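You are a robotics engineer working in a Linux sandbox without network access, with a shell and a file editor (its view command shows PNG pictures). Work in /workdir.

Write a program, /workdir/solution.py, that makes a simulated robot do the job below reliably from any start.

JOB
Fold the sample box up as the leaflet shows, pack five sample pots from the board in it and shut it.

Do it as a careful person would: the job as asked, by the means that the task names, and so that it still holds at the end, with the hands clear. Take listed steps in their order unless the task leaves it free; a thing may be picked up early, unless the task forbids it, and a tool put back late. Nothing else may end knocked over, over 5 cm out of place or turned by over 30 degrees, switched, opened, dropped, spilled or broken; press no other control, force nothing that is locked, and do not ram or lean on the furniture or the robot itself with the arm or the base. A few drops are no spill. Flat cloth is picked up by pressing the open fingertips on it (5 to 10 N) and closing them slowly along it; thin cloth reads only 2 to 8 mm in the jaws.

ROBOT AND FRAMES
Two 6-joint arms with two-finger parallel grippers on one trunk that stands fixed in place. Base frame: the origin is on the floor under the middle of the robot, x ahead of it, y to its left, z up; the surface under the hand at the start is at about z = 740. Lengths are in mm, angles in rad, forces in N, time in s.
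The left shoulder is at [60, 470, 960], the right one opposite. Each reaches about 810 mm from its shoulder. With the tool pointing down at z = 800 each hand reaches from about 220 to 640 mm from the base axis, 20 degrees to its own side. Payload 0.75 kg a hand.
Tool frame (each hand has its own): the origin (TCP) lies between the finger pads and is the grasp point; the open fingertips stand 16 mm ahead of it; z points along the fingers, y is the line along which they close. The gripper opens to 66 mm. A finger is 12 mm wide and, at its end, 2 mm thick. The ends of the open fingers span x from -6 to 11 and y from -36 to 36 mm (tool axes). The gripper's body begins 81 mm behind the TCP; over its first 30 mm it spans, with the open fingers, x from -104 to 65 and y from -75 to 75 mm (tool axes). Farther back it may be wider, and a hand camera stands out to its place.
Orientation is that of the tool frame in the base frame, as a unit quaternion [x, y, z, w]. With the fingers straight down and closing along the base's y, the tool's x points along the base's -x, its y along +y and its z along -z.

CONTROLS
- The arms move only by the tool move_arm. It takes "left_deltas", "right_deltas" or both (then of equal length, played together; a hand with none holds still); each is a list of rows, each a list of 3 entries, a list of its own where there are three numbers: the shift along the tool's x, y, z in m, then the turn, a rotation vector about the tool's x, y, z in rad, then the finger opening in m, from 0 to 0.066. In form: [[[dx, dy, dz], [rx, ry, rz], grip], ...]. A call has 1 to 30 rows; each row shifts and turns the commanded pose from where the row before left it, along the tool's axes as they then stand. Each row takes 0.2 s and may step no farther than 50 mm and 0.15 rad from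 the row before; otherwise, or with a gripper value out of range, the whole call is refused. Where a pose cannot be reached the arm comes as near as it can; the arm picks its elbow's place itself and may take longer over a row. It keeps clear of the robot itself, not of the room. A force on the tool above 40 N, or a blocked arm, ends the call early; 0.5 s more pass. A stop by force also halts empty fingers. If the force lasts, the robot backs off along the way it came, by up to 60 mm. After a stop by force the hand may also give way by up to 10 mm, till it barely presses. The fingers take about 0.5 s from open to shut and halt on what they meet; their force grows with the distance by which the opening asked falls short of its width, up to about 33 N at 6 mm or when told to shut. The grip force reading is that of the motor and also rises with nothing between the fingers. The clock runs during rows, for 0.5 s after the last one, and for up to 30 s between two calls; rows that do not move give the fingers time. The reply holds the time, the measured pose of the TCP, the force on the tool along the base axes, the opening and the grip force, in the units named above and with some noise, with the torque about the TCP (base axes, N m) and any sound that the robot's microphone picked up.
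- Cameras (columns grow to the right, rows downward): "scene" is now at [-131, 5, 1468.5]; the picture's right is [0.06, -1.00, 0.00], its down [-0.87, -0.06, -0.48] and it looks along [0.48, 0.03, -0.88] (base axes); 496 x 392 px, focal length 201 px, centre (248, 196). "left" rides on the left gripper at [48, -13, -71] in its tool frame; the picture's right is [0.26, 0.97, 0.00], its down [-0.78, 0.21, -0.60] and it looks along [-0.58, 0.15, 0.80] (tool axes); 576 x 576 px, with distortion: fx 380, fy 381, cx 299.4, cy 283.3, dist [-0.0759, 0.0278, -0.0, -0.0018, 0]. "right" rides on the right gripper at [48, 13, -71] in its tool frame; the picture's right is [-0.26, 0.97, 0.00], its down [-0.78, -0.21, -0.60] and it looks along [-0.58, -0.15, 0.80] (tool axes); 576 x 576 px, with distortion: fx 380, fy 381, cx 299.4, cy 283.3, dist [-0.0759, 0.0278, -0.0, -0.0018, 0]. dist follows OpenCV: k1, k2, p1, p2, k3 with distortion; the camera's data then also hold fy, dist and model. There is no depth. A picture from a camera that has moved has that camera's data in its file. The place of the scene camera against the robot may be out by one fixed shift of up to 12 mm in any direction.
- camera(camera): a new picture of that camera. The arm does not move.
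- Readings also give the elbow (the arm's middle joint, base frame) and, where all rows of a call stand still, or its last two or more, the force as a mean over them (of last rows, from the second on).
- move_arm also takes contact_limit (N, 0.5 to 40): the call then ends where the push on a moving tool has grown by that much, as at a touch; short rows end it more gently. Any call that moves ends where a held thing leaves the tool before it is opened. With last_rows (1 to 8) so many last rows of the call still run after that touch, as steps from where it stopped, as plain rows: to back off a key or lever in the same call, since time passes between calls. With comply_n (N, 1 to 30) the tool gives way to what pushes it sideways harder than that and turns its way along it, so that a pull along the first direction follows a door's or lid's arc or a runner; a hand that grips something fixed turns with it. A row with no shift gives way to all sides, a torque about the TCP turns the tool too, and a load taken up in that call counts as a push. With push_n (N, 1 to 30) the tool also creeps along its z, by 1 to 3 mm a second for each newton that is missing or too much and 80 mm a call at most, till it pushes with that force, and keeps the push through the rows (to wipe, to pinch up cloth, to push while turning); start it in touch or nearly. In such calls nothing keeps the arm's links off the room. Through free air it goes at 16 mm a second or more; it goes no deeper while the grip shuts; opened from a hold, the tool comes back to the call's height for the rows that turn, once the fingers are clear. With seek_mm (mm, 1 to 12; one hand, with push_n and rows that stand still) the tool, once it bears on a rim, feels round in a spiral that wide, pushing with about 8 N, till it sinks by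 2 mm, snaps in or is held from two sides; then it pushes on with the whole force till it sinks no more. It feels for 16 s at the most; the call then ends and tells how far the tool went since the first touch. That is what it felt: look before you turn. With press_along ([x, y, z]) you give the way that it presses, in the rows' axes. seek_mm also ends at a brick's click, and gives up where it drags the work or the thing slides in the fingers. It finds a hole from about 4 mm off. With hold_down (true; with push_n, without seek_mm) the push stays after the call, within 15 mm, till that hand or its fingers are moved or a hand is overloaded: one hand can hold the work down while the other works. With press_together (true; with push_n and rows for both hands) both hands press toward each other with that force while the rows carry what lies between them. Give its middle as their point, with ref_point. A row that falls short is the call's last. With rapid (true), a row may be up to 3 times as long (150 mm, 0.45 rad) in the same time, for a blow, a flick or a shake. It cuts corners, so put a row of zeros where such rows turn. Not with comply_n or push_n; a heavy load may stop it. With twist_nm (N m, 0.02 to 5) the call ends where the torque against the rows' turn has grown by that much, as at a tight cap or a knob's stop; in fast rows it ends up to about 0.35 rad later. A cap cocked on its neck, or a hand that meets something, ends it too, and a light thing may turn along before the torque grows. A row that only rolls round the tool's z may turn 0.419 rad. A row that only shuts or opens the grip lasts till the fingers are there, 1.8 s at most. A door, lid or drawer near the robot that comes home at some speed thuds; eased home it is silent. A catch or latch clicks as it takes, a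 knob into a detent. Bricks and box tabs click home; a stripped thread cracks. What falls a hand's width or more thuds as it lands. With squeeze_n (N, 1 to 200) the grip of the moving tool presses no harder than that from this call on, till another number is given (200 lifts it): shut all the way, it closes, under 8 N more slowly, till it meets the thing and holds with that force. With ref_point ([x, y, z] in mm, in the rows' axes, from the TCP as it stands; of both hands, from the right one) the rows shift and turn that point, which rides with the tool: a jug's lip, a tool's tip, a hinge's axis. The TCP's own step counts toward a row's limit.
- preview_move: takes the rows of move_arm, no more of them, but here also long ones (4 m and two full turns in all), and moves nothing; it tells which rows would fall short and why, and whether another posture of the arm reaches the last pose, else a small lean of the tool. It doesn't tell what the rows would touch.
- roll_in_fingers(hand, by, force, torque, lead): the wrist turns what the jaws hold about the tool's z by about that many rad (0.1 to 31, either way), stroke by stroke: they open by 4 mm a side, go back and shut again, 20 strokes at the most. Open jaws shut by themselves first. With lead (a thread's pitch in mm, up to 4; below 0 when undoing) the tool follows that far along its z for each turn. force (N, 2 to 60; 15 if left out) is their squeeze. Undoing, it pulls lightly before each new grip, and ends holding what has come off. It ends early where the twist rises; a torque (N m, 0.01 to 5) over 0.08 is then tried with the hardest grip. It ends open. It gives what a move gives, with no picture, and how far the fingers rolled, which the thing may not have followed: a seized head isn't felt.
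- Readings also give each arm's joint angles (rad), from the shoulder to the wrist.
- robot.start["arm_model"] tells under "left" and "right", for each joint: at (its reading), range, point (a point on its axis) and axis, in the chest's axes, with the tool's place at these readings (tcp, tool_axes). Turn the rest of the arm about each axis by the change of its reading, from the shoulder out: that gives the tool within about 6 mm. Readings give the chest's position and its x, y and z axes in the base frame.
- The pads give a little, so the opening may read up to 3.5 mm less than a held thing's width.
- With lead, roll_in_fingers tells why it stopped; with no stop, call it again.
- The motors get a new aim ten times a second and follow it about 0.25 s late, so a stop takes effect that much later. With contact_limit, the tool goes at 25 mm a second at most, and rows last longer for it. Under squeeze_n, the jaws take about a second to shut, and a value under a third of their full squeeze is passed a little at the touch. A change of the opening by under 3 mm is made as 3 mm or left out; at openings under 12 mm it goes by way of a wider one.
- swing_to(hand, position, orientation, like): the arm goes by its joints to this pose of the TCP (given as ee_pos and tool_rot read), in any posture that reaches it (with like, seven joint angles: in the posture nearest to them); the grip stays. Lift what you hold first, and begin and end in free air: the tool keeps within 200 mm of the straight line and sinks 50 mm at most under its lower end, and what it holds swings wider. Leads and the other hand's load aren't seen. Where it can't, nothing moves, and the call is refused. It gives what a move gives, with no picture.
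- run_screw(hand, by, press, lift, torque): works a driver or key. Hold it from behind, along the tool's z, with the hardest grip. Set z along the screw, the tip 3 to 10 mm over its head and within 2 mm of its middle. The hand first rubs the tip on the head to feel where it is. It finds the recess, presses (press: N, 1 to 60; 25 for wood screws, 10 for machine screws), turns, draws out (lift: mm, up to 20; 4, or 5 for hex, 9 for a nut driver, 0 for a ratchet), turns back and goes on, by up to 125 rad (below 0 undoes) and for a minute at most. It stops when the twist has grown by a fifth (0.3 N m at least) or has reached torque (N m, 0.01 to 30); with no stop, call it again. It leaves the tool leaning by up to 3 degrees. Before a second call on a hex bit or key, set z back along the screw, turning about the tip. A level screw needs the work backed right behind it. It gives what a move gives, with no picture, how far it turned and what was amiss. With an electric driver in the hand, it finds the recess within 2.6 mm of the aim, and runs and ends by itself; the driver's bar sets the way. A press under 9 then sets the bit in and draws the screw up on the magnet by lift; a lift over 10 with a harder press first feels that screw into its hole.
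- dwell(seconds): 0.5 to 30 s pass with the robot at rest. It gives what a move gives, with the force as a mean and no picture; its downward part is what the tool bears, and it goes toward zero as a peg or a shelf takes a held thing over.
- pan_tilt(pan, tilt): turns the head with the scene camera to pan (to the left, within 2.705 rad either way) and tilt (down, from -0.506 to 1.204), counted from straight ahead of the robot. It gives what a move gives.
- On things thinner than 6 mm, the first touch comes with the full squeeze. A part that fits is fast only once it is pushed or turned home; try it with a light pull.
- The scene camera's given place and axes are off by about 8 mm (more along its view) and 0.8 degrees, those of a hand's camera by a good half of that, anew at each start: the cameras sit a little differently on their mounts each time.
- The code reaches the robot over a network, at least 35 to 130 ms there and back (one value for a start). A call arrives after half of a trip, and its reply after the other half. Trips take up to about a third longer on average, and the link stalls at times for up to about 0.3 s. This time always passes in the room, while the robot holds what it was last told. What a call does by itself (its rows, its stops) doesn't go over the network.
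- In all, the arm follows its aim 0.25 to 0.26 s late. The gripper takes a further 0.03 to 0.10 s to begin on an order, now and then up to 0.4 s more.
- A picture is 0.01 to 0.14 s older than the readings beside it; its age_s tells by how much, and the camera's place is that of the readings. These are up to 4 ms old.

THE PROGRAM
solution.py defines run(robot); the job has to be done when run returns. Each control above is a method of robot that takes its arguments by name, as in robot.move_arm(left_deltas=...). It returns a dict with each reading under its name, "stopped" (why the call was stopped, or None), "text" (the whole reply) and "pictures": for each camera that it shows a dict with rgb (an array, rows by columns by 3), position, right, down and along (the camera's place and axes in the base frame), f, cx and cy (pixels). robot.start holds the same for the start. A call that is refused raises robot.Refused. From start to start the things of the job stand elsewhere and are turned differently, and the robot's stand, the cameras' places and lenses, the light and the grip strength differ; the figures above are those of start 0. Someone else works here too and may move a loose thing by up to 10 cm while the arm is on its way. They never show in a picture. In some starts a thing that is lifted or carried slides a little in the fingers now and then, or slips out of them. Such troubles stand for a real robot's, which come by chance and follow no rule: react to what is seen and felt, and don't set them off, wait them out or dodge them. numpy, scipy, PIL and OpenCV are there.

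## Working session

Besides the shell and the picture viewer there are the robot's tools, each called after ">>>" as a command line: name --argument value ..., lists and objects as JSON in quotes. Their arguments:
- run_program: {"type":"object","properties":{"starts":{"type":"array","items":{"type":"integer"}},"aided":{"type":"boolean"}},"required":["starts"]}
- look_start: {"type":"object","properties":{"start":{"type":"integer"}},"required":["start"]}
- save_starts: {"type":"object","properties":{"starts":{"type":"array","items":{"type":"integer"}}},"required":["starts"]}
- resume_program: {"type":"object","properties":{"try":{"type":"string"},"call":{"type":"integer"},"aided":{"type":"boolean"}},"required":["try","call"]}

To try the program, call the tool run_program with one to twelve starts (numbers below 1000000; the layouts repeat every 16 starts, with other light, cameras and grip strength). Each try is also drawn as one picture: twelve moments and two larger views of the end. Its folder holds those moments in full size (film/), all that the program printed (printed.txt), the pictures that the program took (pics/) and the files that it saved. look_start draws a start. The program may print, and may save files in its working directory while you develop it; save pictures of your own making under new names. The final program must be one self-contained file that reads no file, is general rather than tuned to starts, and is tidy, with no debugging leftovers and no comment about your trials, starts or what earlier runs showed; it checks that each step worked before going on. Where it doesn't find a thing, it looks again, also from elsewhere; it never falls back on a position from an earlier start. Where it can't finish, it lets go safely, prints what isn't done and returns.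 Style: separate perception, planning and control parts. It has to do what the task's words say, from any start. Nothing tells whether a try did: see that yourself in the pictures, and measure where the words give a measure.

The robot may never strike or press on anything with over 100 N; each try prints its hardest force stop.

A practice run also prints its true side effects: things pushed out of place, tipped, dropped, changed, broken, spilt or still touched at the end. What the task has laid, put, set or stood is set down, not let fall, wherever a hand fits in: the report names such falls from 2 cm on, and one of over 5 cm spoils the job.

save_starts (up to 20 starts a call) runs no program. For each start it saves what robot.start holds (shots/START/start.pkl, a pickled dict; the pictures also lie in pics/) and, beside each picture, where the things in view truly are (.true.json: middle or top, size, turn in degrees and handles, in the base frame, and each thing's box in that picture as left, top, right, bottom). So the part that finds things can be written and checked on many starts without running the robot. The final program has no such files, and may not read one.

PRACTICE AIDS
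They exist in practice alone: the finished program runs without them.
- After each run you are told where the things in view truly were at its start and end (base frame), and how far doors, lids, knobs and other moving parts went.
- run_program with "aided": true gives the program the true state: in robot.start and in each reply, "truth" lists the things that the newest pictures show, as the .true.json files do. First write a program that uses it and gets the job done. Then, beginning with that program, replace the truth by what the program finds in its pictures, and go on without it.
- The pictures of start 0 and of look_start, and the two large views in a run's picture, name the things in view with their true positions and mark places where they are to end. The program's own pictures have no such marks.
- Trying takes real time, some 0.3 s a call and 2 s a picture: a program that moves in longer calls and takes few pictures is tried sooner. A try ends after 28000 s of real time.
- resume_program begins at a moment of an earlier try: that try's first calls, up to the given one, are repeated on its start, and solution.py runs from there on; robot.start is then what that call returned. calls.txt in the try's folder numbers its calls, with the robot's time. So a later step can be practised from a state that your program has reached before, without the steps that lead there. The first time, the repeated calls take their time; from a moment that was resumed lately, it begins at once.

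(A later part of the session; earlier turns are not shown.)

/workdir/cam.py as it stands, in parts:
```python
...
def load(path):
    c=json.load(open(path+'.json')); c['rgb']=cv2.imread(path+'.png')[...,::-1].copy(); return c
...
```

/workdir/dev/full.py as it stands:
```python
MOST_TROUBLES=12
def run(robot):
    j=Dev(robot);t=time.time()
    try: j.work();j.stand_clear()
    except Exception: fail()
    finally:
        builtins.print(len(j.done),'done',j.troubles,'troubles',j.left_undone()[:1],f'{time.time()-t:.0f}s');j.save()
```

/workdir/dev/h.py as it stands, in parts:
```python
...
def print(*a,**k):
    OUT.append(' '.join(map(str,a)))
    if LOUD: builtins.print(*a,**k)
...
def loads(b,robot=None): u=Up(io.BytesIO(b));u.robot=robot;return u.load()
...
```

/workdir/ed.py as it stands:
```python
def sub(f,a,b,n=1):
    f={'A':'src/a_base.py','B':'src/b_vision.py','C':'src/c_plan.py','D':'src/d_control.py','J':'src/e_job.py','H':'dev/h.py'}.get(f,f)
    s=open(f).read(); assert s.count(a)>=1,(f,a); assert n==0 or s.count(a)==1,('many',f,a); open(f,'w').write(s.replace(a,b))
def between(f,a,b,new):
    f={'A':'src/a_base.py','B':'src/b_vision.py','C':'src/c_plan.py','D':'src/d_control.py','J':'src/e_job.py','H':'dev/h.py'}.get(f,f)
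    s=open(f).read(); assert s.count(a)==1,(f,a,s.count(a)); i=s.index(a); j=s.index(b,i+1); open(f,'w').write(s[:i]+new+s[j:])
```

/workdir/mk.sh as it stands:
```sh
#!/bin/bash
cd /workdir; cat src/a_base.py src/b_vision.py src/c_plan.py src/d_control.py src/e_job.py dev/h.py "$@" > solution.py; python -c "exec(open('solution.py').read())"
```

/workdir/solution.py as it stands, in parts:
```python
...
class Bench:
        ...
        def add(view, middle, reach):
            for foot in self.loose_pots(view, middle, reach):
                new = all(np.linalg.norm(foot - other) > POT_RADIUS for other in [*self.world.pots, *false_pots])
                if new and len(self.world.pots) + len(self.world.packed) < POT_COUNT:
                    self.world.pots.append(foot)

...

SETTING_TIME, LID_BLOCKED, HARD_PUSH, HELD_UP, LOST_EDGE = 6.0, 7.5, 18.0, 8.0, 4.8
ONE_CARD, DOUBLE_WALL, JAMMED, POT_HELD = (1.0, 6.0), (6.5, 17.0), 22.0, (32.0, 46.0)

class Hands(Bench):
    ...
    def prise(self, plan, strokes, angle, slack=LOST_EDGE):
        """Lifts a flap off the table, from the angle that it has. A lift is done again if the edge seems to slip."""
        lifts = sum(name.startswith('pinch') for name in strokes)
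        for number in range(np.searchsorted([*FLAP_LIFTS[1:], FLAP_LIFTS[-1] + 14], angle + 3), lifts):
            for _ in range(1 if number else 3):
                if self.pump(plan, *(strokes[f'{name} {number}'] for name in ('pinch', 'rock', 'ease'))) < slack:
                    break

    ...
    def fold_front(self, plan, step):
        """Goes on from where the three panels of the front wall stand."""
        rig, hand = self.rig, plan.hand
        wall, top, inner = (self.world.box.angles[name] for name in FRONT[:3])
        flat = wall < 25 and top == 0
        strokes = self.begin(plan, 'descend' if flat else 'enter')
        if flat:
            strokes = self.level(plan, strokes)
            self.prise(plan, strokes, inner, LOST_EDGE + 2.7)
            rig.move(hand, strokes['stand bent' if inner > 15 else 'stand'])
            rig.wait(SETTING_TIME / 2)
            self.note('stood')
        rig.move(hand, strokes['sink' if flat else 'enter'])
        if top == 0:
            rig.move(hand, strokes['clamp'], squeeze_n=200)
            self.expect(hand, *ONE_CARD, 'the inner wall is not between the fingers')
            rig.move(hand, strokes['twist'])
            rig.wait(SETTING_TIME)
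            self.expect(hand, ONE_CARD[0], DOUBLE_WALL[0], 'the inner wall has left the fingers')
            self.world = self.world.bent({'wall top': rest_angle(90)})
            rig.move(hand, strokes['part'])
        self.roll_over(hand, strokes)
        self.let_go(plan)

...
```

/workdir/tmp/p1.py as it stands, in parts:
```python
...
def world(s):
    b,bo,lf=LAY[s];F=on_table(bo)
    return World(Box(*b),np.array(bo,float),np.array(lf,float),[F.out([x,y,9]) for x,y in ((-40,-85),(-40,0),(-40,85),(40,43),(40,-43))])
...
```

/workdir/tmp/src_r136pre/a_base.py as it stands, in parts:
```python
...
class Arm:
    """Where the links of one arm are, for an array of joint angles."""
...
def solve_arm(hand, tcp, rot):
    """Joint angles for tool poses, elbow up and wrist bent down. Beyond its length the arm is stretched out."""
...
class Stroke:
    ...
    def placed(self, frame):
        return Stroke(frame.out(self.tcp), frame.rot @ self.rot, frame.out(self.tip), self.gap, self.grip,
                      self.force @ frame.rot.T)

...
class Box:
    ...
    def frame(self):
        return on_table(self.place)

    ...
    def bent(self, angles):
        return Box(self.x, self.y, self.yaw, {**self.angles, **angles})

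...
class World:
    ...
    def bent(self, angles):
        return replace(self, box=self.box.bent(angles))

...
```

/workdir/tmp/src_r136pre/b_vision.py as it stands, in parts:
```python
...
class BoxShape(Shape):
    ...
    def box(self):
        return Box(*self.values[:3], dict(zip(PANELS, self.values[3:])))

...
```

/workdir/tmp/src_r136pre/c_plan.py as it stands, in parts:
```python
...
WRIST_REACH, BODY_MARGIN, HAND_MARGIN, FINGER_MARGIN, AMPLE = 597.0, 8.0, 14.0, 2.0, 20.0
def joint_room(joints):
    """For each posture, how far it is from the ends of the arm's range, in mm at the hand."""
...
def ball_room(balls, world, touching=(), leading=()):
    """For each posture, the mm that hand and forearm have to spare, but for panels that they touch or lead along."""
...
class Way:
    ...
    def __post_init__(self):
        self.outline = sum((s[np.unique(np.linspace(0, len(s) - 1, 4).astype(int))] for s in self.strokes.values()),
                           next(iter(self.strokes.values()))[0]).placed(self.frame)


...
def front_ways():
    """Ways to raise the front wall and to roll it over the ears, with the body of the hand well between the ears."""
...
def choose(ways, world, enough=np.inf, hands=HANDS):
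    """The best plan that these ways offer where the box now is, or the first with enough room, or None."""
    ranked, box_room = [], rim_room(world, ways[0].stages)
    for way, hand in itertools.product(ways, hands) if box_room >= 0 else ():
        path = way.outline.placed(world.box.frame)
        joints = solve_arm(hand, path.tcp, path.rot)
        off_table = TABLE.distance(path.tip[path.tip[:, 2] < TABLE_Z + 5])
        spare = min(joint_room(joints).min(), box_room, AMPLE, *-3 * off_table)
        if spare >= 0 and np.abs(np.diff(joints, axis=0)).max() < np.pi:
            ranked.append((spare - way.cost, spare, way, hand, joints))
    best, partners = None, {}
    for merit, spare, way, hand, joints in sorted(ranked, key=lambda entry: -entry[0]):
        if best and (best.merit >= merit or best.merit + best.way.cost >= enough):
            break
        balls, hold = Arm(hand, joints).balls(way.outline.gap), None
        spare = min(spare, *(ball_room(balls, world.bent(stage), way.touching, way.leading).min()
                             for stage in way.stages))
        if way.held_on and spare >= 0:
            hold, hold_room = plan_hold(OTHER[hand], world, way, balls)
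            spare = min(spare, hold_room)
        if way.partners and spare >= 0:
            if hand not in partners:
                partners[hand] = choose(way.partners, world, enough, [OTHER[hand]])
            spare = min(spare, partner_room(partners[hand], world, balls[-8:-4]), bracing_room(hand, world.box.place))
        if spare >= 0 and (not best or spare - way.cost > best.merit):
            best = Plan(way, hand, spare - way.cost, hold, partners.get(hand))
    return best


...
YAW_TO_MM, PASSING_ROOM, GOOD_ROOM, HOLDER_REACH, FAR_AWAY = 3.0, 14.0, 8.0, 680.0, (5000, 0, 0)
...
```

```bash
cd /workdir; grep -v "   fit" runs/135_start154/out.txt | cut -c1-190 | awk '/before front wall/{p=1} p{print} /== front wall/{exit}'; echo ==========; grep -v "   fit" runs/135_start171/out.txt | cut -c1-190 | awk '/before front wall/{p=1} p{print} /== front wall/{exit}'; for s in 156 173; do echo =======$s; grep -B8 -A6 "TROUBLE the box is not where" runs/135_start$s/out.txt | cut -c1-170; done
```

```text
== before front wall call 295 t 708 343,178,149 LS:85
   seat 0.4 | 343,178,149 
   rock -0.4 -4.7 -35.0 23.8 | 343,178,149 WT:31 IW:14
   stood | 343,177,149 RS:81 FW:70 WT:22 IW:6
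   the inner wall 2.3 | 343,177,149 FW:34 WT:6 IW:-2
   the inner wall 2.3 | 344,177,149 FW:18 WT:105 IW:4
   rolled | 344,176,149 RS:88 RFE:92 FW:91 WT:98 IW:46 LS:91 LFE:92
   STOP 323 move_arm stopped in row 4 (left hand): the held thing left the tool; the commanded pose is now the 
   the inner wall 23.2 | 344,176,149 RFE:90 FW:89 WT:94 IW:66 LFE:90
   TROUBLE the inner wall has not come down | 344,176,149 
   found 52.0 52.0 | 343,170,149 RS:83 RFE:82 FW:51 WT:61 IW:34 LS:84 LFE:85
  plan front wall left 9 0.3125
== before front wall' call 340 t 826 343,170,149 
      351 move_arm l [411.5 285.9 809.1] F[1. 0. 2.] g65.8 4
      352 move_arm l [381.4 227.4 802.7] F[4. 2. 7.] g22.0 30
      353 move_arm l [383.3 225.4 807.8] F[-2.  2.  6.] g34.8 17
   STOP 353 move_arm stopped in row 9 (left hand): the force on the tool passed its limit at 41 N (the readings
   TROUBLE the left hand was stopped: stopped in row 9 (left hand): the force on the tool passed its limit at 41 N (the readings are from after the stop); the commanded pose is now the measu
   found 52.0 52.0 | 343,164,149 RFE:82 FW:52 WT:62 IW:34 LFE:85
   station [ 334.9  178.9 -210.5] | 343,164,149 
   the wall is no 2.0 | 339,165,150 LS:88
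  plan front wall left 14 4.073888888888889
== before front wall'' call 388 t 967 340,180,150 LS:85
   rolled | 340,181,150 RS:90 RFE:92 FW:91 WT:93 IW:53 LFE:92
   the inner wall 13.6 | 340,181,150 RFE:90 WT:72 IW:102 LFE:90
   sheared 9.3 | 340,181,150 IW:110
   SOUND 404 ['heard: click, click'] ['heard']
   sheared 9.3 | 340,181,150 WT:80 IW:101
   sheared 9.3 | 340,181,150 
   seen 90.3 87.2 | 340,181,150 WT:82 IW:97 LS:89
== front wall call 413 t 1031 340,181,150 
==========
== before front wall call 279 t 697 381,188,-146 RS:85
   seat 0.7 | 380,187,-146 
   rock -1.9 -6.6 -344.0 24.2 | 380,187,-146 WT:17 IW:27
   TROUBLE a pose is beyond the reach of the left arm | 380,187,-146 WT:4 IW:9
   found 4.0 8.0 | 381,183,-146 
   station [ 384.7  178.2 -146.4] | 381,183,-146 
  plan front wall left 2 0.9375
== before front wall' call 316 t 800 381,183,-146 
   seat 0.5 | 382,184,-146 
   rock -2.6 -6.0 -349.0 24.4 | 382,184,-146 WT:17 IW:44
   TROUBLE a pose is beyond the reach of the left arm | 382,184,-146 WT:5 IW:20
   found 4.0 20.0 | 379,183,-146 
   station [ 442.   148.5 -146.4] | 379,183,-146 
   the wall is no 1.8 | 378,183,-146 RS:80
  plan front wall left 5 2.823888888888889
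== before front wall'' call 362 t 920 444,149,-147 RS:85
   seat 1.0 | 444,149,-147 
   stood | 443,148,-147 RS:84 RFE:85 FW:66 WT:14 IW:34 LFE:86
   the inner wall 2.2 | 443,148,-147 RFE:83 FW:32 WT:2 IW:10 LFE:85
   the inner wall 3.3 | 443,148,-147 FW:19 WT:88 IW:27
   rolled | 443,148,-147 RS:90 RFE:91 FW:90 WT:98 IW:49 LS:90 LFE:91
   the inner wall 8.4 | 443,148,-147 RS:88 RFE:90 WT:70 IW:110
   sheared 9.2 | 443,148,-147 WT:78 IW:102
   SOUND 390 ['heard: click, click'] ['heard']
   sheared 9.3 | 442,148,-146 WT:81 IW:100
   sheared 9.3 | 442,148,-146 
   seen 90.9 86.3 | 442,148,-146 IW:98
== front wall call 400 t 1041 442,148,-146 
=======156
  carry left [267. -23. 740.] [264. 136. 743.] 14 lean 12.0
   pot [-2.5 -1.2  0. ] | 321,106,-1 
   again [-0.7 -0.   0. ] | 321,106,-1 
   lowered [-1.3  1.7 -3. ] 1.5 | 321,106,-1 
   the pot is not 38.0 | 321,106,-1 
   fit 538 l 0 0.42 [-6.3  2.6  0.7] 
   fit 538 l 40 0.42 [-9.5  4.5  2.3] 
   lowered [-1.5  1.6 -1. ] 0.9 | 321,106,-1 
   TROUBLE the box is not where it was | 321,106,-1 
   fit 550 l 54 0.71 [-3.3  2.4  0.3] 
   found | 321,106,-1 
   fit 553 l 54 0.70 [-4.   2.1  0.3] 
   stock 3 2 | 321,106,-1 
== before pots' call 556 t 1348 321,106,-1 
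  carry left [266. -24. 740.] [265. 136. 743.] 15 lean 0.0
=======173
  carry left [ 269. -128.  749.] [327. 149. 743.] 9 lean 24.0
   pot [-4.1  3.4  0. ] | 330,152,-1 
   again [1.7 1.8 0. ] | 330,152,-1 
   lowered [ 0.4  2.4 -3.4] 1.8 | 330,152,-1 
   the pot is not 40.3 | 330,152,-1 
   fit 545 l 0 0.38 [-4.5 -3.5 -0.5] IW:-9
   fit 545 l 40 0.24 [23.7 -4.6 -0.7] WT:+8
   lowered [-0.4  2.4 -3.4] 1.0 | 330,152,-1 
   TROUBLE the box is not where it was | 330,152,-1 
   fit 556 l 54 0.72 [-4.3 -3.6 -0.7] IW:-9
   found | 330,152,-1 
   fit 559 l 54 0.71 [-4.4 -2.7 -1. ] WT:+7 IW:-9
   stock 3 2 | 330,152,-1 
== before pots' call 562 t 1387 330,152,-1 
  carry left [ 359. -125.  749.] [326. 149. 743.] 9 lean 34.0
```

```bash
cd /workdir; sed -n 296,412p src/c_plan.py
```

```text
        for number, (sweep, onward_sweep) in enumerate(zip(sweeps, sweeps[1:] + [None])):
            back = sweep[[-1, -1, -2, -3, -4, -5, -6, -8, -10, 1, 0, 0]].pushing(LIGHT_PUSH)
            if onward_sweep:
                ends = sweep[0] + onward_sweep[0]
                rots = Slerp([0, 4], Rotation.from_matrix(ends.rot))(range(5)).as_matrix()
                above = Stroke.of_tip(np.linspace(*ends.tip, 5) + 10 * Z, rots, FULL_GAP, flip)
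            else:
                above = back.onward(70 * Z, 18).pushing(0)
            strokes.update({f'anchor {number}': sweep[0], f'return {number}': back + above,
                            f'sweep {number}': (sweep + sweep[[-1] * 2].shut()).pushing(push)})
        ways.append(Way(strokes, (name, ear.parent), tuple({name: angle} for angle in (0, 60, EAR_PEAK))))
    return tuple(ways)


EAR_SWEEPS = ((47, 0, 56, 26), (40, 26, 110, 30), (50, 58, EAR_PEAK, 30))
FRONT = ('front wall', 'wall top', 'inner wall', 'left front ear', 'right front ear')
SIDES = ('left side', 'right side')
LID = ('back wall', 'lid', 'left lid wing', 'right lid wing', 'lid flap')
ROLLED, TWIST_TILT, WRING = dict.fromkeys(FRONT + SIDES, 90.0), -52.0, ramp(0, 18, 4.5)


def raising(flip, lean):
    """The edge of the inner wall is bent up a little; the outer finger goes under it and lifts the front wall by it.

    The finger keeps to a circle that holds the three panels taut, or to a smaller one if they are bent already."""
    def outer(points, tilts=-45):
        return Stroke.of_tip(points, hand_rot(0, tilts, lean, flip), FULL_GAP, -flip)

    def standing(less):
        slopes = ramp(1, 86, 5)
        return (outer(np.linspace((-109, 0, 6), (-111, 0, 5), 8), np.linspace(-4, -45, 8))
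                + outer(polyline([(-105, 0, 5), (-99, 0, 5.5), (less - 87, 0, 9)], 6.5))
                + outer(on_flap(np.interp(slopes, [15, 86], [87, 90]) - less, slopes)))

    bending = {**seating(flip, lean),
               **pumping(PANELS['wall top'].length + PANELS['inner wall'].length, flip, lean, FLAP_LIFTS[:1])}
    sink = outer(on_flap(88, ramp(86, 27, 9)))
    return {**{name: stroke.shifted(-PANELS['front wall'].length * X) for name, stroke in bending.items()},
            'stand bent': standing(8), 'stand': standing(0), 'sink': sink,
            'enter': sink[[-1] * 4].shifted(np.outer([-70, -45, -20, 0], sink.rot[-1, :, 2]))}


def twisting(flip, lean):
    """The fingers hold inner wall and wall top flat between them, so that only the crease at their tips can give.

    The hand turns as far as it can, and then takes the front wall down to bend that crease further."""
    wall, tilt, height = TWIST_TILT + 90, TWIST_TILT, PANELS['front wall'].length
    hinge, rot = on_flap(height, wall), hand_rot(0, tilt, lean, flip)
    gaps, tilts = np.r_[ramp(44, 6, 7), 3, 3, 3], ramp(tilt, tilt + 90, 6)
    insert = Stroke.of_tip(on_flap(ramp(86, height, 8), wall), rot, 44)
    walls, tilts = np.r_[[wall] * len(tilts), wall - WRING], np.r_[tilts, [tilts[-1]] * len(WRING)]
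    twist = Stroke.of_tip(on_flap(height, walls), hand_rot(0, tilts, lean, flip), CARD, 0, 0)
    shares = np.linspace(0, 1, 9)[1:]
    part = Stroke.of_tip(on_flap(49 - 4 * shares, wall, -CARD / 2 - 6 * shares),
                         hand_rot(0, tilt + 50 * (1 - shares), lean, flip),
                         np.minimum(130 * shares, FULL_GAP), -flip)
    return {'clamp': insert + Stroke.of_tip(hinge, rot, gaps, 0, gaps * (gaps > CARD)), 'twist': twist,
            'part': twist[np.flatnonzero(tilts > tilt + 46)[::-1]] + part}


def rolling(flip, lean):
    """The outer finger backs the front wall, the inner one takes the inner wall down, and both squeeze it home."""
    walls = ramp(TWIST_TILT + 85, 90, 7)
    rear = Stroke.of_tip(on_flap(45.5, walls, -CARD / 2), hand_rot(0, TWIST_TILT, lean, flip), FULL_GAP, -flip,
                         force=np.outer(walls / 90, 3 * X))

    def outside(heights, tilts, gaps, grips, inward, down):
        return Stroke.of_tip(vectors(-CARD / 2, 0, heights), hand_rot(0, tilts, lean, flip), gaps, -flip, grips,
                             vectors(inward, 0, np.negative(down)))

    gaps, tilts, heights, down = polyline([(FULL_GAP, TWIST_TILT, 47, 0), (22, -45, 47, 0), (22, -25, 46, 8),
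                                           (23, -3, 45, 10), (35, -3, 38, 5), (36, 2, 28, 5), (36, 2, 9, 3)], 4).T
    closing = np.r_[ramp(36, 10, 2), 10, 10, 10]
    opened = outside(12, [4, 2, 0], 34, 34, 0, 0)
    return {'rear': rear, 'roll': outside(heights, tilts, gaps, gaps, 3, down),
            'squeeze': outside(9, np.interp(closing, [10, 26], [-1, 2]), closing,
                               np.minimum(closing, 2 * closing - 26), 3, 3),
            'shear': outside(9, np.r_[ramp(-2, 7, 1.5), 7, 7], 10, 0, 3, 6),
            'regrip': outside(9, [6, 3, 0, -3, -3, -3, -3, -3], [14] * 4 + [10] * 4, [14] * 4 + [0] * 4, 0, 0),
            'leave': opened + opened.onward(70 * Z, 20)}


@functools.cache
def front_ways():
    """Ways to raise the front wall and to roll it over the ears, with the body of the hand well between the ears."""
    ways, stages = [], ({}, {'front wall': 45}, {'front wall': 75}, ROLLED)
    for flip, lean in itertools.product((1, -1), (0, -11, 11, -18, 18)):
        strokes = {**raising(flip, lean), **twisting(flip, lean), **rolling(flip, lean)}
        for along in 2.5 * flip - 0.78 * lean + np.array([0, -10, 10]):
            frame = PANELS['front wall'].frame @ Frame.flat(0, along, 0)
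            ways.append(Way(strokes, FRONT, stages, ('rear of base',), abs(along) / 8 + lean ** 2 / 45, frame, FRONT))
    return tuple(ways)


@functools.cache
def wall_ways(name, angle=80.0, tip=0.0):
    """Ways to take hold of a side wall that stands at about this angle, and to leave it upright."""
    ways, frame = [], PANELS['back wall'].folded(-tip) @ PANELS[name].frame
    for along, flip, lean in itertools.product((0, -30, 30), (1, -1), (0, -20, 20, -34, 34)):
        cost, lean = abs(along) / 8 + abs(lean) / 3, lean - tip * PANELS[name].frame.rot[1, 1]
        descend = Stroke.of_tip(on_flap(30, angle) + vectors(0, 0, [60, 35, 15, 0]),
                                hand_rot(0, angle - 90, lean, flip), 40)
        upright = swinging(30, angle, 90 if angle == 90 else 97, flip, lean)
        opened = upright[[-1] * 3].opened(34)
        strokes = {'descend': descend, 'hold': descend[[-1] * 4].opened(0),
                   'leave': upright + upright[[-1] * 3] + opened + opened.onward(60 * Z, 20)}
        ways.append(Way(strokes, (name,), cost=cost, frame=frame @ Frame.flat(0, along, 0)))
    return tuple(ways)


@functools.cache
def drag_ways():
    """Ways to drag the flat blank with a fingertip."""
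    ways = []
    for heading, y in itertools.product(range(0, 360, 45), (30, 60)):
        descend = Stroke.of_tip(vectors(0, y, CARD + np.array([170, 120, 70, 40, 20, 10])), hand_rot(heading))
        ways.append(Way({'descend': descend, 'hold': descend[-1].shifted(-10 * Z), 'leave': descend[:1:-1]}))
```

```bash
cd /workdir; grep "plan front" runs/135_start*/out.txt | cut -c1-90; cat > tmp/q.py <<'E'
exec(open('tmp/p1.py').read().split("LAY=")[0])
M=pickle.load(open('runs/135_start171/marks.pkl','rb'))
t,n,b=M['before front wall'];st,T=loads(b,None);w=st['world']
p=choose(front_ways(),w,AMPLE-5);print(p.hand,p.merit,p.way.cost,w.box.place)
for k,s in p.way.strokes.items():
    s=s.placed(w.box.frame@p.way.frame);j=solve_arm(p.hand,s.tcp,s.rot);r=joint_room(j);print(k,len(s),r.min().round(),r.argmin(),(j[r.argmin()]*57.3).round())
    if k=='stand bent': print(r.round())
print(st['rig'].calibration['left'].shift)
E
python tmp/q.py
```

```text
runs/135_start147/out.txt:  plan front wall left -3 8.0175
runs/135_start148/out.txt:  plan front wall left 15 0.3125
runs/135_start149/out.txt:  plan front wall left -3 8.0175
runs/135_start150/out.txt:  plan front wall left 3 1.5625
runs/135_start153/out.txt:  plan front wall left 6 1.5625
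runs/135_start154/out.txt:  plan front wall left 14 0.9375
runs/135_start154/out.txt:  plan front wall left 9 0.3125
runs/135_start154/out.txt:  plan front wall left 14 4.073888888888889
runs/135_start156/out.txt:  plan front wall left 14 2.823888888888889
runs/135_start158/out.txt:  plan front wall left -4 8.0175
runs/135_start159/out.txt:  plan front wall left 7 3.1788888888888893
runs/135_start160/out.txt:  plan front wall left 7 3.1788888888888893
runs/135_start171/out.txt:  plan front wall left 0 0.3125
runs/135_start171/out.txt:  plan front wall left 2 0.9375
runs/135_start171/out.txt:  plan front wall left 5 2.823888888888889
runs/135_start173/out.txt:  plan front wall left -2 8.0175
left 0.03597268557496314 0.3125 [ 383.9  183.5 -146.3]
descend 7 9.0 4 [-32.  15. 139.  -5.  22. -61.]
outer seat 1 6.0 0 [-32.  17. 137.  -5.  21. -61.]
inner seat 3 15.0 0 [-33.  18. 136.  -3.  24. -64.]
pinch 0 6 17.0 2 [-33.  18. 135.  -2.  24. -65.]
rock 0 18 17.0 0 [-33.  18. 135.  -2.  24. -65.]
ease 0 11 37.0 10 [-34.  19. 133.   2.  30. -69.]
stand bent 31 -30.0 3 [-25.  12. 149. -88.  11.  27.]
[ 13. -11. -29. -30.  -9.  22.  48.  41.  44.  47.  49.  51.  54.  56.  56.  56.  56.  57.  55.  50.  45.  40.  35.  31.  26.  23.  19.  16.  13.  10.   8.]
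stand 29 -30.0 3 [-25.  12. 149. -88.  11.  27.]
sink 7 10.0 0 [ -27.    2.  147. -113.   22.   47.]
enter 4 35.0 0 [ -4. -13. 163. -92.  34.  44.]
clamp 14 45.0 0 [ -11.   20.  160. -135.   52.   90.]
twist 19 -28.0 4 [-30.  12. 142. -58.  11.  -8.]
part 20 -28.0 15 [-31.  12. 140. -77.  12.   9.]
rear 9 66.0 8 [ -26.   15.  148. -140.   38.   77.]
roll 37 -26.0 17 [-32.  12. 137. -70.  12.   1.]
squeeze 16 57.0 12 [-38.  25. 118.  -1.  36. -72.]
shear 8 59.0 0 [-38.  26. 118.  -0.  36. -72.]
regrip 8 47.0 4 [-38.  25. 120.  -2.  33. -70.]
leave 7 68.0 2 [-39.  27. 114.   0.  39. -73.]
[-0.5  0.  -0.1]
```

```bash
cd /workdir; cat > tmp/e.py <<'E'
import sys; sys.path.insert(0,'tmp')
from ed import *
sub('C','''        self.outline = sum((s[np.unique(np.linspace(0, len(s) - 1, 4).astype(int))] for s in self.strokes.values()),
                           next(iter(self.strokes.values()))[0]).placed(self.frame)
''','''        strokes = [stroke.placed(self.frame) for stroke in self.strokes.values()]
        self.whole = sum(strokes[1:], strokes[0])
        self.outline = sum((s[np.unique(np.linspace(0, len(s) - 1, 4).astype(int))] for s in strokes), self.whole[0])
''')
sub('C','''        balls, hold = Arm(hand, joints).balls(way.outline.gap), None
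        spare = min(spare, *(ball_room(balls, world.bent(stage), way.touching, way.leading).min()
                             for stage in way.stages))
''','''        whole = way.whole.placed(world.box.frame)
        spare = min(spare, joint_room(solve_arm(hand, whole.tcp, whole.rot)).min() + GOOD_ROOM)
        balls, hold = Arm(hand, joints).balls(way.outline.gap), None
        for stage in way.stages if spare >= 0 else ():
            spare = min(spare, ball_room(balls, world.bent(stage), way.touching, way.leading).min())
''')
E
python -c "exec(open('tmp/e.py').read())"; (timeout 570 python tmp/p4.py "range(16)" "[0]" > tmp/p4a.txt & timeout 570 python tmp/p4.py "range(16)" "[1]" > tmp/p4b.txt; wait); cat tmp/p4a.txt tmp/p4b.txt | sed 's/->([-0-9,]*)/>/g' | cut -c1-220
```

```text
0 0  >l RSl17 >l LSl20 RBEl20 LFEl20 RFEl20 LBEl12 LSUl20 RSUl20 >l FWl9[2] >l BWl15 LFl17 RLWl20 >l LLWl17 BDl20 >l Pl20 Ll8 22s
1 0  LSl9 >l RSl17 RFEl20 RBEl20 LFEl20 LBEl20 LSUl20 RSUl20 >l FWl4[1] >l BWl16 LFl20 >l RLWl20 LLWl16 >l BDl20 > Pl17 Ll10 21s
2 0  LSl20 >l RSl9 RBEl20 LFEl20 >l LBEl20 RFEr10 LSUl20 RSUr20 >lll FWl13[1] >l BWl16 LFl15 >l RLWl17 LLWl9 >l BDl20 > Pl20 Ll13 24s
3 0  LSl10 >l RSl20 RBEl20 LBEl20 RFEl19 LFEl20 LSUl20 RSUl20 >l FWl-2[3] >l BWl12 LFl17 RLWl20 >l LLWl17 BDl20 >l Pl20 Ll11 18s
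4 0  >l RSl20 >l LSl17 RFEl20 RBEl20 LFEl20 LBEl20 LSUl20 RSUl20 >l FWl15[0] >l BWl6 LFl17 RLWl19 >l LLWl17 >l BDl20 >l Pl20 Ll15 23s
5 0  RSl20 >l LSl20 RBEl20 LFEl20 LBEl20 RFEl15 LSUl20 RSUl20 >l FWl4[3] >l BWl15 LFl17 RLWl20 >l LLWl17 BDl17 >l Pl20 Ll12 19s
6 0  LSl8 >l RSl20 RFEl20 RBEl20 LFEl20 LBEl20 LSUl20 RSUl20 >l FWl9[2] >l BWl14 LFl20 RLWl17 >l LLWl20 BDl17 >l Pl20 Ll13 16s
7 0  LSl20 RSl18 RFEl20 RBEl20 LBEl20 LFEl20 LSUl20 RSUl20 >l FWl6[2] >l BWl4 LFl16 >l LLWl14 RLWl14 BDl20 >l Pl20 Ll12 15s
8 0  >l RSl12 >l LSl14 RFEl20 RBEl20 LFEl20 LBEl20 LSUl20 RSUl20 >l FWl13[1] >l BWl11 LFl20 RLWl13 >l LLWl9 BDl17 >l Pl20 Ll10 18s
9 0  >l RSl17 >l LSl20 RBEl20 LFEl20 LBEl20 RFEl16 LSUl20 RSUl20 >l FWl6[2] >l BWl8 LFl20 RLWl17 >l LLWl17 BDl13 >l Pl20 Ll13 18s
10 0  >l RSr8 >l LSl14 RBEl20 LFEl20 LBEl17 >l RFEl20 LSUl20 RSUl13 FWl14[0] >l BWl19 LFl18 RLWl20 >l LLWl12 BDl14 >l Pl20 Ll9 16s
11 0  >l LSl17 >l RSl14 RBEl20 LBEl20 RFEl15 LFEl9 RSUl20 LSUl16 >l FWl-1[3] >l BWl19 LFl20 >l LLWl12 RLWl9 >l BDl20 > Pl20 Ll10 19s
12 0  LSl20 >l RSl20 RFEl20 RBEl20 LFEl20 LBEl20 LSUl20 RSUl20 >l FWl14[1] >l BWl8 LFl20 LLWl17 >l RLWl15 BDl20 > Pl20 Ll15 15s
13 0  >l RSl20 LSl9 RBEl20 >l RFEl20 LFEl20 LBEl17 LSUl20 RSUl13 >l FWl-3[8] >ll BWl12 >l LFl17 LLWl20 >l RLWl14 BDl18 >l Pl20 > Ll7 22s
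14 0  LSl17 >l RSl17 RFEl20 RBEl20 LFEl20 LBEl20 LSUl20 RSUl20 >l FWl-7[8] >l BWl10 LFl20 RLWl12 >l LLWl16 BDl14 >l Pl20 Ll14 14s
15 0  LSl12 >l RSl20 RFEl20 RBEl20 LBEl20 LFEl11 LSUl20 RSUl20 >l FWl15[3] >l BWl15 LFl20 RLWl17 >l LLWl17 BDl20 >l Pl20 >l Ll14 20s
0 1 board+[95. 26.] >l RSl17 >l LSl20 RFEl20 RBEl20 LFEl20 LBEl15 LSUl20 RSUl20 >l FWl8[2] >l BWl18 LFl20 >l RLWl20 LLWl17 >l BDl20 > Pl20 Ll12 30s
1 1 board+[ 82. -42.] LSl9 >l RSl14 RBEl20 LFEl20 LBEl20 >l RFEl19 LSUl20 RSUl20 >l FWl14[0] >l BWl12 LFl20 RLWl14 >l LLWl17 BDl16 >l Pl20 Ll10 28s
2 1 board+[-91. -40.] LSl20 >ll RSl14 RFEl20 LFEl20 RBEr14 >l LBEl20 LSUl20 RSUl17 >l FWl5[3] >l BWl7 LFl17 RLWl9 >r LLWl13 >l BDl20 > Pl20 Ll15 35s
3 1 board+[ 59. -70.] LSl17 RSl9 RBEl20 LBEl20 >l RFEl20 LFEl20 LSUl20 RSUl13 FWl12[2] >l BWl15 LFl17 RLWl17 >l LLWl17 BDl20 >l Pl20 Ll15 16s
4 1 board+[44. 44.] >l RSl20 >l LSl20 RFEl20 RBEl20 LFEl20 LBEl14 LSUl20 RSUl20 >l FWl15[0] >l BWl17 LFl17 >l LLWl17 RLWl14 BDl15 >l Pl17 Ll9 17s
5 1 board+[ -5. -52.] RSl20 >l LSl20 RFEl20 LFEl20 LBEl18 RBEl15 LSUl20 RSUl20 >l FWl9[2] >l BWl20 LFl20 >l RLWl20 LLWl14 >l BDl20 > Pl20 Ll10 25s
6 1 board+[78. 27.] LSl14 >l RSl20 RFEl20 RBEl20 LBEl20 LFEl10 LSUl20 RSUl20 >l FWl14[3] >l BWl20 LFl17 >l LLWl20 RLWl19 BDl20 >l Pl20 Ll12 22s
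7 1 board+[ -6. -69.] LSl20 RSl20 RFEl20 RBEl20 LBEl20 LFEl17 LSUl20 RSUl20 >l FWl8[2] >l BWl15 LFl17 RLWl20 >l LLWl17 BDl20 >l Pl20 Ll8 13s
8 1 board+[-32.  44.] >l RSl8 >l LSl13 RFEl20 RBEl20 LFEl20 LBEl20 LSUl20 RSUl20 >l FWl5[2] >l BWl9 LFl20 >l LLWl20 RLWl20 >l BDl20 > Pl20 Ll14 16s
9 1 board+[-73.  -2.] >l RSl17 >l LSl20 RBEl20 LFEl20 LBEl20 RFEl17 LSUl20 RSUl20 >l FWl2[3] >l BWl13 LFl20 >l LLWl20 RLWl20 >l BDl20 > Pl20 Ll12 22s
10 1 board+[ 32. -30.] >l RSr15 >ll LSl20 RFEl20 RBEl20 LFEl20 LBEl12 LSUl20 RSUl20 >l FWl11[3] >l BWl16 LFl17 RLWl12 >l LLWl9 BDl10 > Pl20 Ll9 18s
11 1 board+[ 54. -10.] >l LSl8 >ll RSl17 RBEl20 LBEl20 RFEl11 >l LFEl20 LSUl20 RSUl10 >l FWl1[3] >l BWl20 LFl20 >l RLWl19 >l LLWl17 >l BDl20 > Pl20 Ll13 23s
12 1 board+[-90.   1.] LSl20 >l RSl20 RFEl20 RBEl20 LFEl20 LBEl20 LSUl20 RSUl20 >l FWl5[3] >l BWl16 LFl20 LLWl17 >l RLWl17 BDl20 > Pl20 Ll11 13s
13 1 board+[70.  1.] >l RSl11 LSl9 RBEl20 >l RFEl20 LFEl20 LBEl18 RSUl13 >l LSUl20 NOSTATION front wall NOSTATION front wall NOSTATION front wall NOSTATION front wall STUCK 16s
14 1 board+[-21. -74.] LSl17 >l RSl7 RFEl20 RBEl20 LFEl20 LBEl20 LSUl20 RSUl20 >l FWl14[1] >l BWl18 LFl17 >l LLWl20 RLWl20 >r BDl20 > Pl17 Ll12 21s
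15 1 board+[ 18. -36.] LSl12 >l RSl20 RFEl20 RBEl20 LBEl20 LFEl9 LSUl20 RSUl20 >l FWl14[1] >l BWl9 LFl20 RLWl14 >l LLWl20 >l BDl20 > Pl20 Ll15 25s
```

```bash
cd /workdir; cat final.py; cat > tmp/e.py <<'E'
import sys; sys.path.insert(0,'tmp')
from ed import *
sub('J','self.prise(plan, strokes, inner, LOST_EDGE + 2.7)','self.prise(plan, strokes, inner, LOST_WALL_EDGE)')
sub('J','''SETTING_TIME, LID_BLOCKED, HARD_PUSH, HELD_UP, LOST_EDGE = 6.0, 7.5, 18.0, 8.0, 4.8
''','''SETTING_TIME, LID_BLOCKED, HARD_PUSH, HELD_UP, LOST_EDGE, LOST_WALL_EDGE = 6.0, 7.5, 18.0, 8.0, 4.8, 7.5
''')
E
python -c "exec(open('tmp/e.py').read())"; python final.py; awk 'length>120{print FILENAME": "FNR": "length}' src/*.py solution.py; cat > tmp/unused.py <<'E'
import ast,re,collections
s=open('solution.py').read();t=ast.parse(s)
names=collections.Counter(re.findall(r'[A-Za-z_]\w*',s))
defs=set()
for n in ast.walk(t):
    if isinstance(n,(ast.FunctionDef,ast.ClassDef)): defs.add(n.name)
    if isinstance(n,(ast.Import,ast.ImportFrom)): defs|={a.asname or a.name for a in n.names}
for n in t.body:
    if isinstance(n,ast.Assign):
        for x in n.targets: defs|={y.id for y in ast.walk(x) if isinstance(y,ast.Name)}
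print('once:',[d for d in defs if names[d]<2])
for f in ast.walk(t):
    if isinstance(f,ast.FunctionDef):
        st={x.id for x in ast.walk(f) if isinstance(x,ast.Name) and isinstance(x.ctx,ast.Store)}|{a.arg for a in f.args.args}
        ld={x.id for x in ast.walk(f) if isinstance(x,ast.Name) and isinstance(x.ctx,ast.Load)}
        u=st-ld-{'_','self'}
        if u: print(f.name,u)
print(len(s.split('\n')),'lines')
E
python tmp/unused.py
```

```text
import re
s=''.join(open(f'src/{n}.py').read() for n in ('a_base','b_vision','c_plan','d_control','e_job'))
s='\n'.join(l for l in s.split('\n') if not re.match(r'\s*(self\.(note|mark|mark_before)\(|pinched = )',l))
open('solution.py','w').write(s)
compile(s,'solution.py','exec')
print(len(s.split('\n')),'lines; long:',sum(len(l)>132 for l in s.split('\n')))
2883 lines; long: 0
once: ['fold_back', '__matmul__', 'fold_rock', 'fold_lid', 'SAGGED', 'fold_wall', 'fold_flap', 'fold_ear', 'fold_front']
frames {'view'}
edges {'view'}
frames {'view'}
frames {'view'}
orders_for {'order'}
fold_wall {'step'}
fold_front {'step'}
fold_back {'step'}
fold_rock {'step'}
fold_lid {'step'}
2883 lines
```

```bash
cd /workdir; cat src/b_vision.py | sed -n 1,300p
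```

```text
# ======================================================================================================================
# Perception: models of the things are laid over the pictures and moved until their edges match
# ======================================================================================================================

# How the logarithms of red, green and blue rise from the surroundings into a thing; UNKNOWN takes any change.
CARD_TONE, BOARD_TONE, WHITE_TONE, UNKNOWN = np.array([[-1.2, 3.4, -1.2], [-3, 6.3, -3], [0, 0, 0.8], [0, 0, 0]])
ANY_TONES = np.array([[0, 1, 0], [-1, 2, -1], [1.5, 0, -1.5]], np.float32)
CLEAR_EDGE = 0.2
JOINT_DOUBT = np.radians([0.5, 1.2, 1.5, 2.0, 3.0, 2.0])
MOUNT_DOUBT = {'scene': (8, 8, 8, 0.8, 0.8, 0.8), 'left': (4, 4, 4, 0.3, 0.3, 0.3), 'right': (4, 4, 4, 0.3, 0.3, 0.3)}
POSE_DOUBT = (0.8, 0.8, 0.8, 0.2, 0.2, 0.2)
SEARCHED = (440, 0), (250, 560)


@dataclass
class Calibration:
    """Where a camera is said to sit on its hand, and how the arm and the camera differ from what is said."""
    seat: Frame = None
    joints: np.ndarray = field(default_factory=lambda: np.zeros(6))
    shift: np.ndarray = field(default_factory=lambda: np.zeros(3))
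    mount: np.ndarray = field(default_factory=lambda: np.zeros(6))


def read_pose(reading, hand):
    return np.array(reading[hand + '_ee_pos'], float), Rotation.from_quat(reading[hand + '_tool_rot']).as_matrix()


def read_joints(reading, hand):
    return solve_arm(hand, *read_pose(reading, hand))


def read_gap(reading, hand):
    return float(np.clip(reading[hand + '_finger_gap'], 0, FULL_GAP))


def read_camera(picture):
    axes = Rotation.from_matrix(np.column_stack([picture['right'], picture['down'], picture['along']]))
    return Frame(np.array(picture['position'], float), axes.as_matrix())


def first_calibrations(start):
    seats = {hand: Frame(*read_pose(start, hand)).inverse() @ read_camera(start['pictures'][hand]) for hand in HANDS}
    return {camera: Calibration(seats.get(camera)) for camera in ('scene',) + HANDS}


class View:
    """One picture and the place of the camera that took it."""

    def __init__(self, camera, picture, reading, calibrations):
        self.camera, self.calibrations = camera, calibrations
        self.tones = np.log(cv2.GaussianBlur(picture['rgb'].astype(np.float32), (0, 0), 0.8) + 10)
        self.focal = np.array([picture['f'], picture.get('fy', picture['f'])])
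        self.centre = np.array([picture['cx'], picture['cy']])
        self.distortion = np.array(picture.get('dist', np.zeros(5)), float)
        self.joints = {hand: read_joints(reading, hand) for hand in HANDS}
        self.gaps = {hand: read_gap(reading, hand) for hand in HANDS}
        self.mounted = calibrations[camera].seat or read_camera(picture)
        if camera in HANDS:
            tool = read_camera(picture) @ self.mounted.inverse()
            self.joints[camera] = solve_arm(camera, tool.origin, tool.rot)
        self.nudge = np.zeros(6)
        self.blind = self.find_blind()

    def carrier(self):
        """The true frame of the hand that carries the camera."""
        if self.camera not in HANDS:
            return Frame.flat(0, 0, 0)
        calibration = self.calibrations[self.camera]
        arm = Arm(self.camera, self.joints[self.camera] + calibration.joints)
        return Frame(arm.tcp + calibration.shift, arm.rot) @ Frame.of_step(self.nudge)

    def frame(self):
        return self.carrier() @ self.mounted @ Frame.of_step(self.calibrations[self.camera].mount)

    def project(self, points):
        """Pixels of points given in the camera's frame."""
        flat = points[..., :2] / np.maximum(points[..., 2:], 1)
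        x, y = flat[..., 0], flat[..., 1]
        k1, k2, p1, p2, _ = self.distortion
        r2 = np.minimum(x * x + y * y, 2.5)
        skew = np.stack([2 * p1 * x * y + p2 * (r2 + 2 * x * x), p1 * (r2 + 2 * y * y) + 2 * p2 * x * y], -1)
        return (flat * (1 + k1 * r2 + k2 * r2 * r2)[..., None] + skew) * self.focal + self.centre

    def rays(self, pixels):
        matrix = np.array([[self.focal[0], 0, self.centre[0]], [0, self.focal[1], self.centre[1]], Z])
        flat = cv2.undistortPoints(np.asarray(pixels, float).reshape(-1, 1, 2), matrix, self.distortion)[:, 0]
        return unit(vectors(*flat.T, 1)) @ self.frame().rot.T

    def find_blind(self, cell=4):
        """The pixels in which the robot itself, or the rim of the picture, is in the way."""
        rows, columns = self.tones.shape[:2]
        grid = np.stack(np.meshgrid(np.arange(cell / 2, columns, cell), np.arange(cell / 2, rows, cell)), -1)
        eye, rays = self.frame().origin, self.rays(grid)
        blind = PLINTH.hides(eye, eye + 1500 * rays, 6)
        for hand in HANDS:
            if hand == self.camera:
                centres, radii = self.carrier().out(hand_balls(self.gaps[hand])) - eye, HAND_BALLS[:, 3] + 3
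                centres, radii = centres[BALL_SIDES != 0], radii[BALL_SIDES != 0]
            else:
                arm = Arm(hand, self.joints[hand] + self.calibrations[hand].joints)
                centres, radii = arm.balls(self.gaps[hand]) - eye, BALL_RADII + 8
            ahead = np.maximum(rays @ centres.T, 0)
            blind |= ((centres ** 2).sum(-1) - ahead ** 2 < radii ** 2).any(-1)
        blind = cv2.resize(blind.reshape(grid.shape[:2]).astype(np.uint8), (columns, rows), interpolation=0)
        return np.pad(blind[3:-3, 3:-3], 3, constant_values=1) > 0

    def index(self, pixels):
        rows, columns = self.blind.shape
        return (np.clip(pixels[..., 1] + 0.5, 0, rows - 1).astype(int),
                np.clip(pixels[..., 0] + 0.5, 0, columns - 1).astype(int))

    def match(self, inner, outer, tone):
        """For each row of pairs of points in the camera's frame, how well the pairs lie across edges."""
        inner, outer = self.index(self.project(inner)), self.index(self.project(outer))
        strength = edge_strength(self.tones[inner] - self.tones[outer], tone) / CLEAR_EDGE
        return (np.clip(strength - 0.4, -0.4, 1) * ~(self.blind[inner] | self.blind[outer])).mean(-1)


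def edge_strength(change, tone):
    strength = (change * tone).sum(-1)
    if tone.any(-1).all():
        return strength
    return np.where(tone.any(-1), strength, np.linalg.norm(change @ ANY_TONES.T, axis=-1))


@dataclass
class Edges:
    """Points on the edges of a thing, each with the way along and out of the edge, its tone and the part it is on."""
    points: np.ndarray
    along: np.ndarray
    outward: np.ndarray
    tone: np.ndarray
    part: np.ndarray

    @staticmethod
    def of_outline(corners, step, tone, part=0, closed=True):
        """For corners that run counterclockwise round a flat face."""
        corners = np.asarray(corners, float)
        ends = np.roll(corners, -1, axis=0)
        normal = unit(np.cross(corners - corners[0], ends - corners[0]).sum(0))
        points, along = [], []
        for a, b in zip(corners, ends if closed else ends[:-1]):
            count = int(np.linalg.norm(b - a) / step + 0.3)
            points += [a + (b - a) * (i + 0.5) / count for i in range(count)]
            along += [unit(b - a)] * count
        return Edges(np.array(points), np.array(along), np.cross(along, normal), np.tile(tone, (len(points), 1)),
                     np.full(len(points), part))

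    def __len__(self):
        return len(self.points)

    def __add__(self, other):
        return Edges(*(np.concatenate(pair) for pair in zip(vars(self).values(), vars(other).values())))

    def __getitem__(self, chosen):
        return Edges(*(part[chosen] for part in vars(self).values()))

    def placed(self, frames):
        origins, rots = np.array([f.origin for f in frames])[self.part], np.array([f.rot for f in frames])[self.part]
        return Edges(rotate(rots, self.points) + origins, rotate(rots, self.along), rotate(rots, self.outward),
                     self.tone, np.zeros_like(self.part))


class Shape:
    """A rigid thing on the table, with the numbers that place it: x, y and yaw."""

    def __init__(self, values, outline=None):
        self.values, self.outline = np.array(values, float), outline

    def frames(self, view):
        return [on_table(self.values[:3])]

    def edges(self, view):
        return self.outline


def trace_blank():
    """The edges of all panels, and for each point on a crease the number of the panel that turns about it."""
    def rectangle(xs, ys):
        return vectors(np.take(sorted(xs), (0, 1, 1, 0)), np.take(sorted(ys), (0, 0, 1, 1)), CARD)

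    names, traced, creases = list(PANELS), [], []
    for number, (name, panel) in enumerate(PANELS.items()):
        corners = vectors(*panel.outline.T, CARD)
        if cv2.contourArea(panel.outline.astype(np.float32), oriented=True) < 0:
            corners = corners[::-1]
        edges = Edges.of_outline(corners, 5, CARD_TONE, number)
        crease = np.zeros(len(edges), int)
        for other, neighbour in enumerate(PANELS.values()):
            beyond = (edges.points + 1.2 * edges.outward)[:, :2]
            meets = [cv2.pointPolygonTest(neighbour.outline.astype(np.float32), tuple(p), False) > 0 for p in beyond]
            if other != number:
                crease[meets] = max(number, other)
        if name == 'inner wall':
            on_tab = (np.abs(np.abs(edges.points[:, 0]) - np.mean(TAB_SPAN)) < np.ptp(TAB_SPAN) / 2)
            edges.points[on_tab & (edges.outward[:, 1] < -0.9), 1] -= TAB_LENGTH
        traced.append(edges)
        creases.append(crease)
    for side in (-1, 1):
        slot = Edges.of_outline(rectangle(np.multiply(side, SLOT_SPAN), SLOT_ROW), 4, -CARD_TONE, names.index('base'))
        traced.append(slot)
        creases.append(np.zeros(len(slot), int))
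    return sum(traced[1:], traced[0]), np.concatenate(creases)


BLANK_EDGES, BLANK_CREASES = trace_blank()


class BoxShape(Shape):
    """The box, with the angle of every panel after its place. Panels in doubt, and what hangs on them, are left out."""

    def __init__(self, box, in_doubt=()):
        super().__init__(np.r_[box.place, list(box.angles.values())])
        self.shown = np.array([not set(lineage(name)) & set(in_doubt) for name in PANELS])

    @property
    def box(self):
        return Box(*self.values[:3], dict(zip(PANELS, self.values[3:])))

    def frames(self, view):
        return list(self.box.panel_frames().values())

    def edges(self, view):
        frames, eye = self.frames(view), view.frame().origin
        angles = np.r_[90.0, self.values[4:]]
        marked = (np.abs(angles[BLANK_CREASES]) > 30) & self.shown[BLANK_CREASES] & self.shown[BLANK_EDGES.part]
        edges, creased = BLANK_EDGES[marked], BLANK_CREASES[marked] > 0
        raised = np.array([frame.rot[2, 2] < 0.97 or frame.out(PANELS[name].frame.origin)[2] > TABLE_Z + 8
                           for name, frame in zip(PANELS, frames)])[edges.part]
        edges.tone[raised | creased] = UNKNOWN
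        edges.points[raised, 2] = CARD / 2
        placed = edges.placed(frames)
        near = placed.points + 5 * unit(eye - placed.points)
        hidden = [solid.hides(eye, near) & (edges.part != part)
                  for part, solid in enumerate(self.box.solids().values()) if self.shown[part]]
        return edges[~np.any(hidden, axis=0)]


class PotShape(Shape):
    """A pot, placed by x, y, an idle yaw and the height of its foot over the table."""

    def frames(self, view):
        return [Frame.flat(*self.values[:2], 0, TABLE_Z + self.values[3])]

    def edges(self, view):
        circle = np.linspace(0, 360, 36, endpoint=False)
        outward = vectors(cosd(circle), sind(circle), 0)
        rim = Edges(POT_RADIUS * outward + POT_HEIGHT * Z, np.cross(Z, outward), outward,
                    np.tile(WHITE_TONE, (len(circle), 1)), np.zeros(len(circle), int))
        rim.points[outward @ self.frames(view)[0].into(view.frame().origin) > POT_RADIUS, 2] -= POT_LID
        return rim


class Fingers(Shape):
    """The two open fingers of the hand that carries the camera."""

    def frames(self, view):
        return [view.carrier()]

    def edges(self, view):
        lines = []
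        for side in (-1, 1):
            inner, outer = vectors([-1.14, 9.12], side * (view.gaps[view.camera] / 2 - 0.18), TIP_AHEAD)
            corners = [inner + vectors(-10.2, 2.4 * side, -30), inner, outer, outer + vectors(5, 10.7 * side, -25)]
            lines.append(Edges.of_outline(corners, 1.6, UNKNOWN, closed=False))
        return lines[0] + lines[1]


class Sighting:
    """One thing in one view: where its edges should show, and where edges do show nearby."""

    def __init__(self, view, shape, screens=()):
        self.view, self.shape, self.screens = view, shape, screens

    def visible(self):
        edges = self.shape.edges(self.view)
        points, frame = edges.placed(self.shape.frames(self.view)).points, self.view.frame()
        local = frame.into(points)
        seen = local[:, 2] > 20
        if not isinstance(self.shape, Fingers):
            seen &= ~self.view.blind[self.view.index(self.view.project(local))]
        for solid in self.screens:
            seen &= ~solid.hides(frame.origin, points)
        return edges[seen]

    def pixels(self, offset=0.0):
        points = self.edges.placed(self.shape.frames(self.view)).points
        return self.view.project(self.view.frame().into(points + offset))

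    def measure(self, reach):
        self.edges = self.visible()
        placed, pixels = self.edges.placed(self.shape.frames(self.view)), self.pixels()
        self.normals = unit(self.pixels(placed.along) - pixels)[:, ::-1] * (1, -1)
        self.normals *= np.sign(((self.pixels(placed.outward) - pixels) * self.normals).sum(-1) + 1e-9)[:, None]
        self.found, self.weights = pixels, np.zeros(len(pixels))
        if not len(pixels):
            return
        steps = np.arange(-reach - 1.5, reach + 1.6, 0.5)
```

```bash
cd /workdir; rm -rf tmp/src_r136pre; cp -r src tmp/src_r136; cp solution.py tmp/final_r136.py; ./mk.sh dev/full.py
```

```text
(no output)
```

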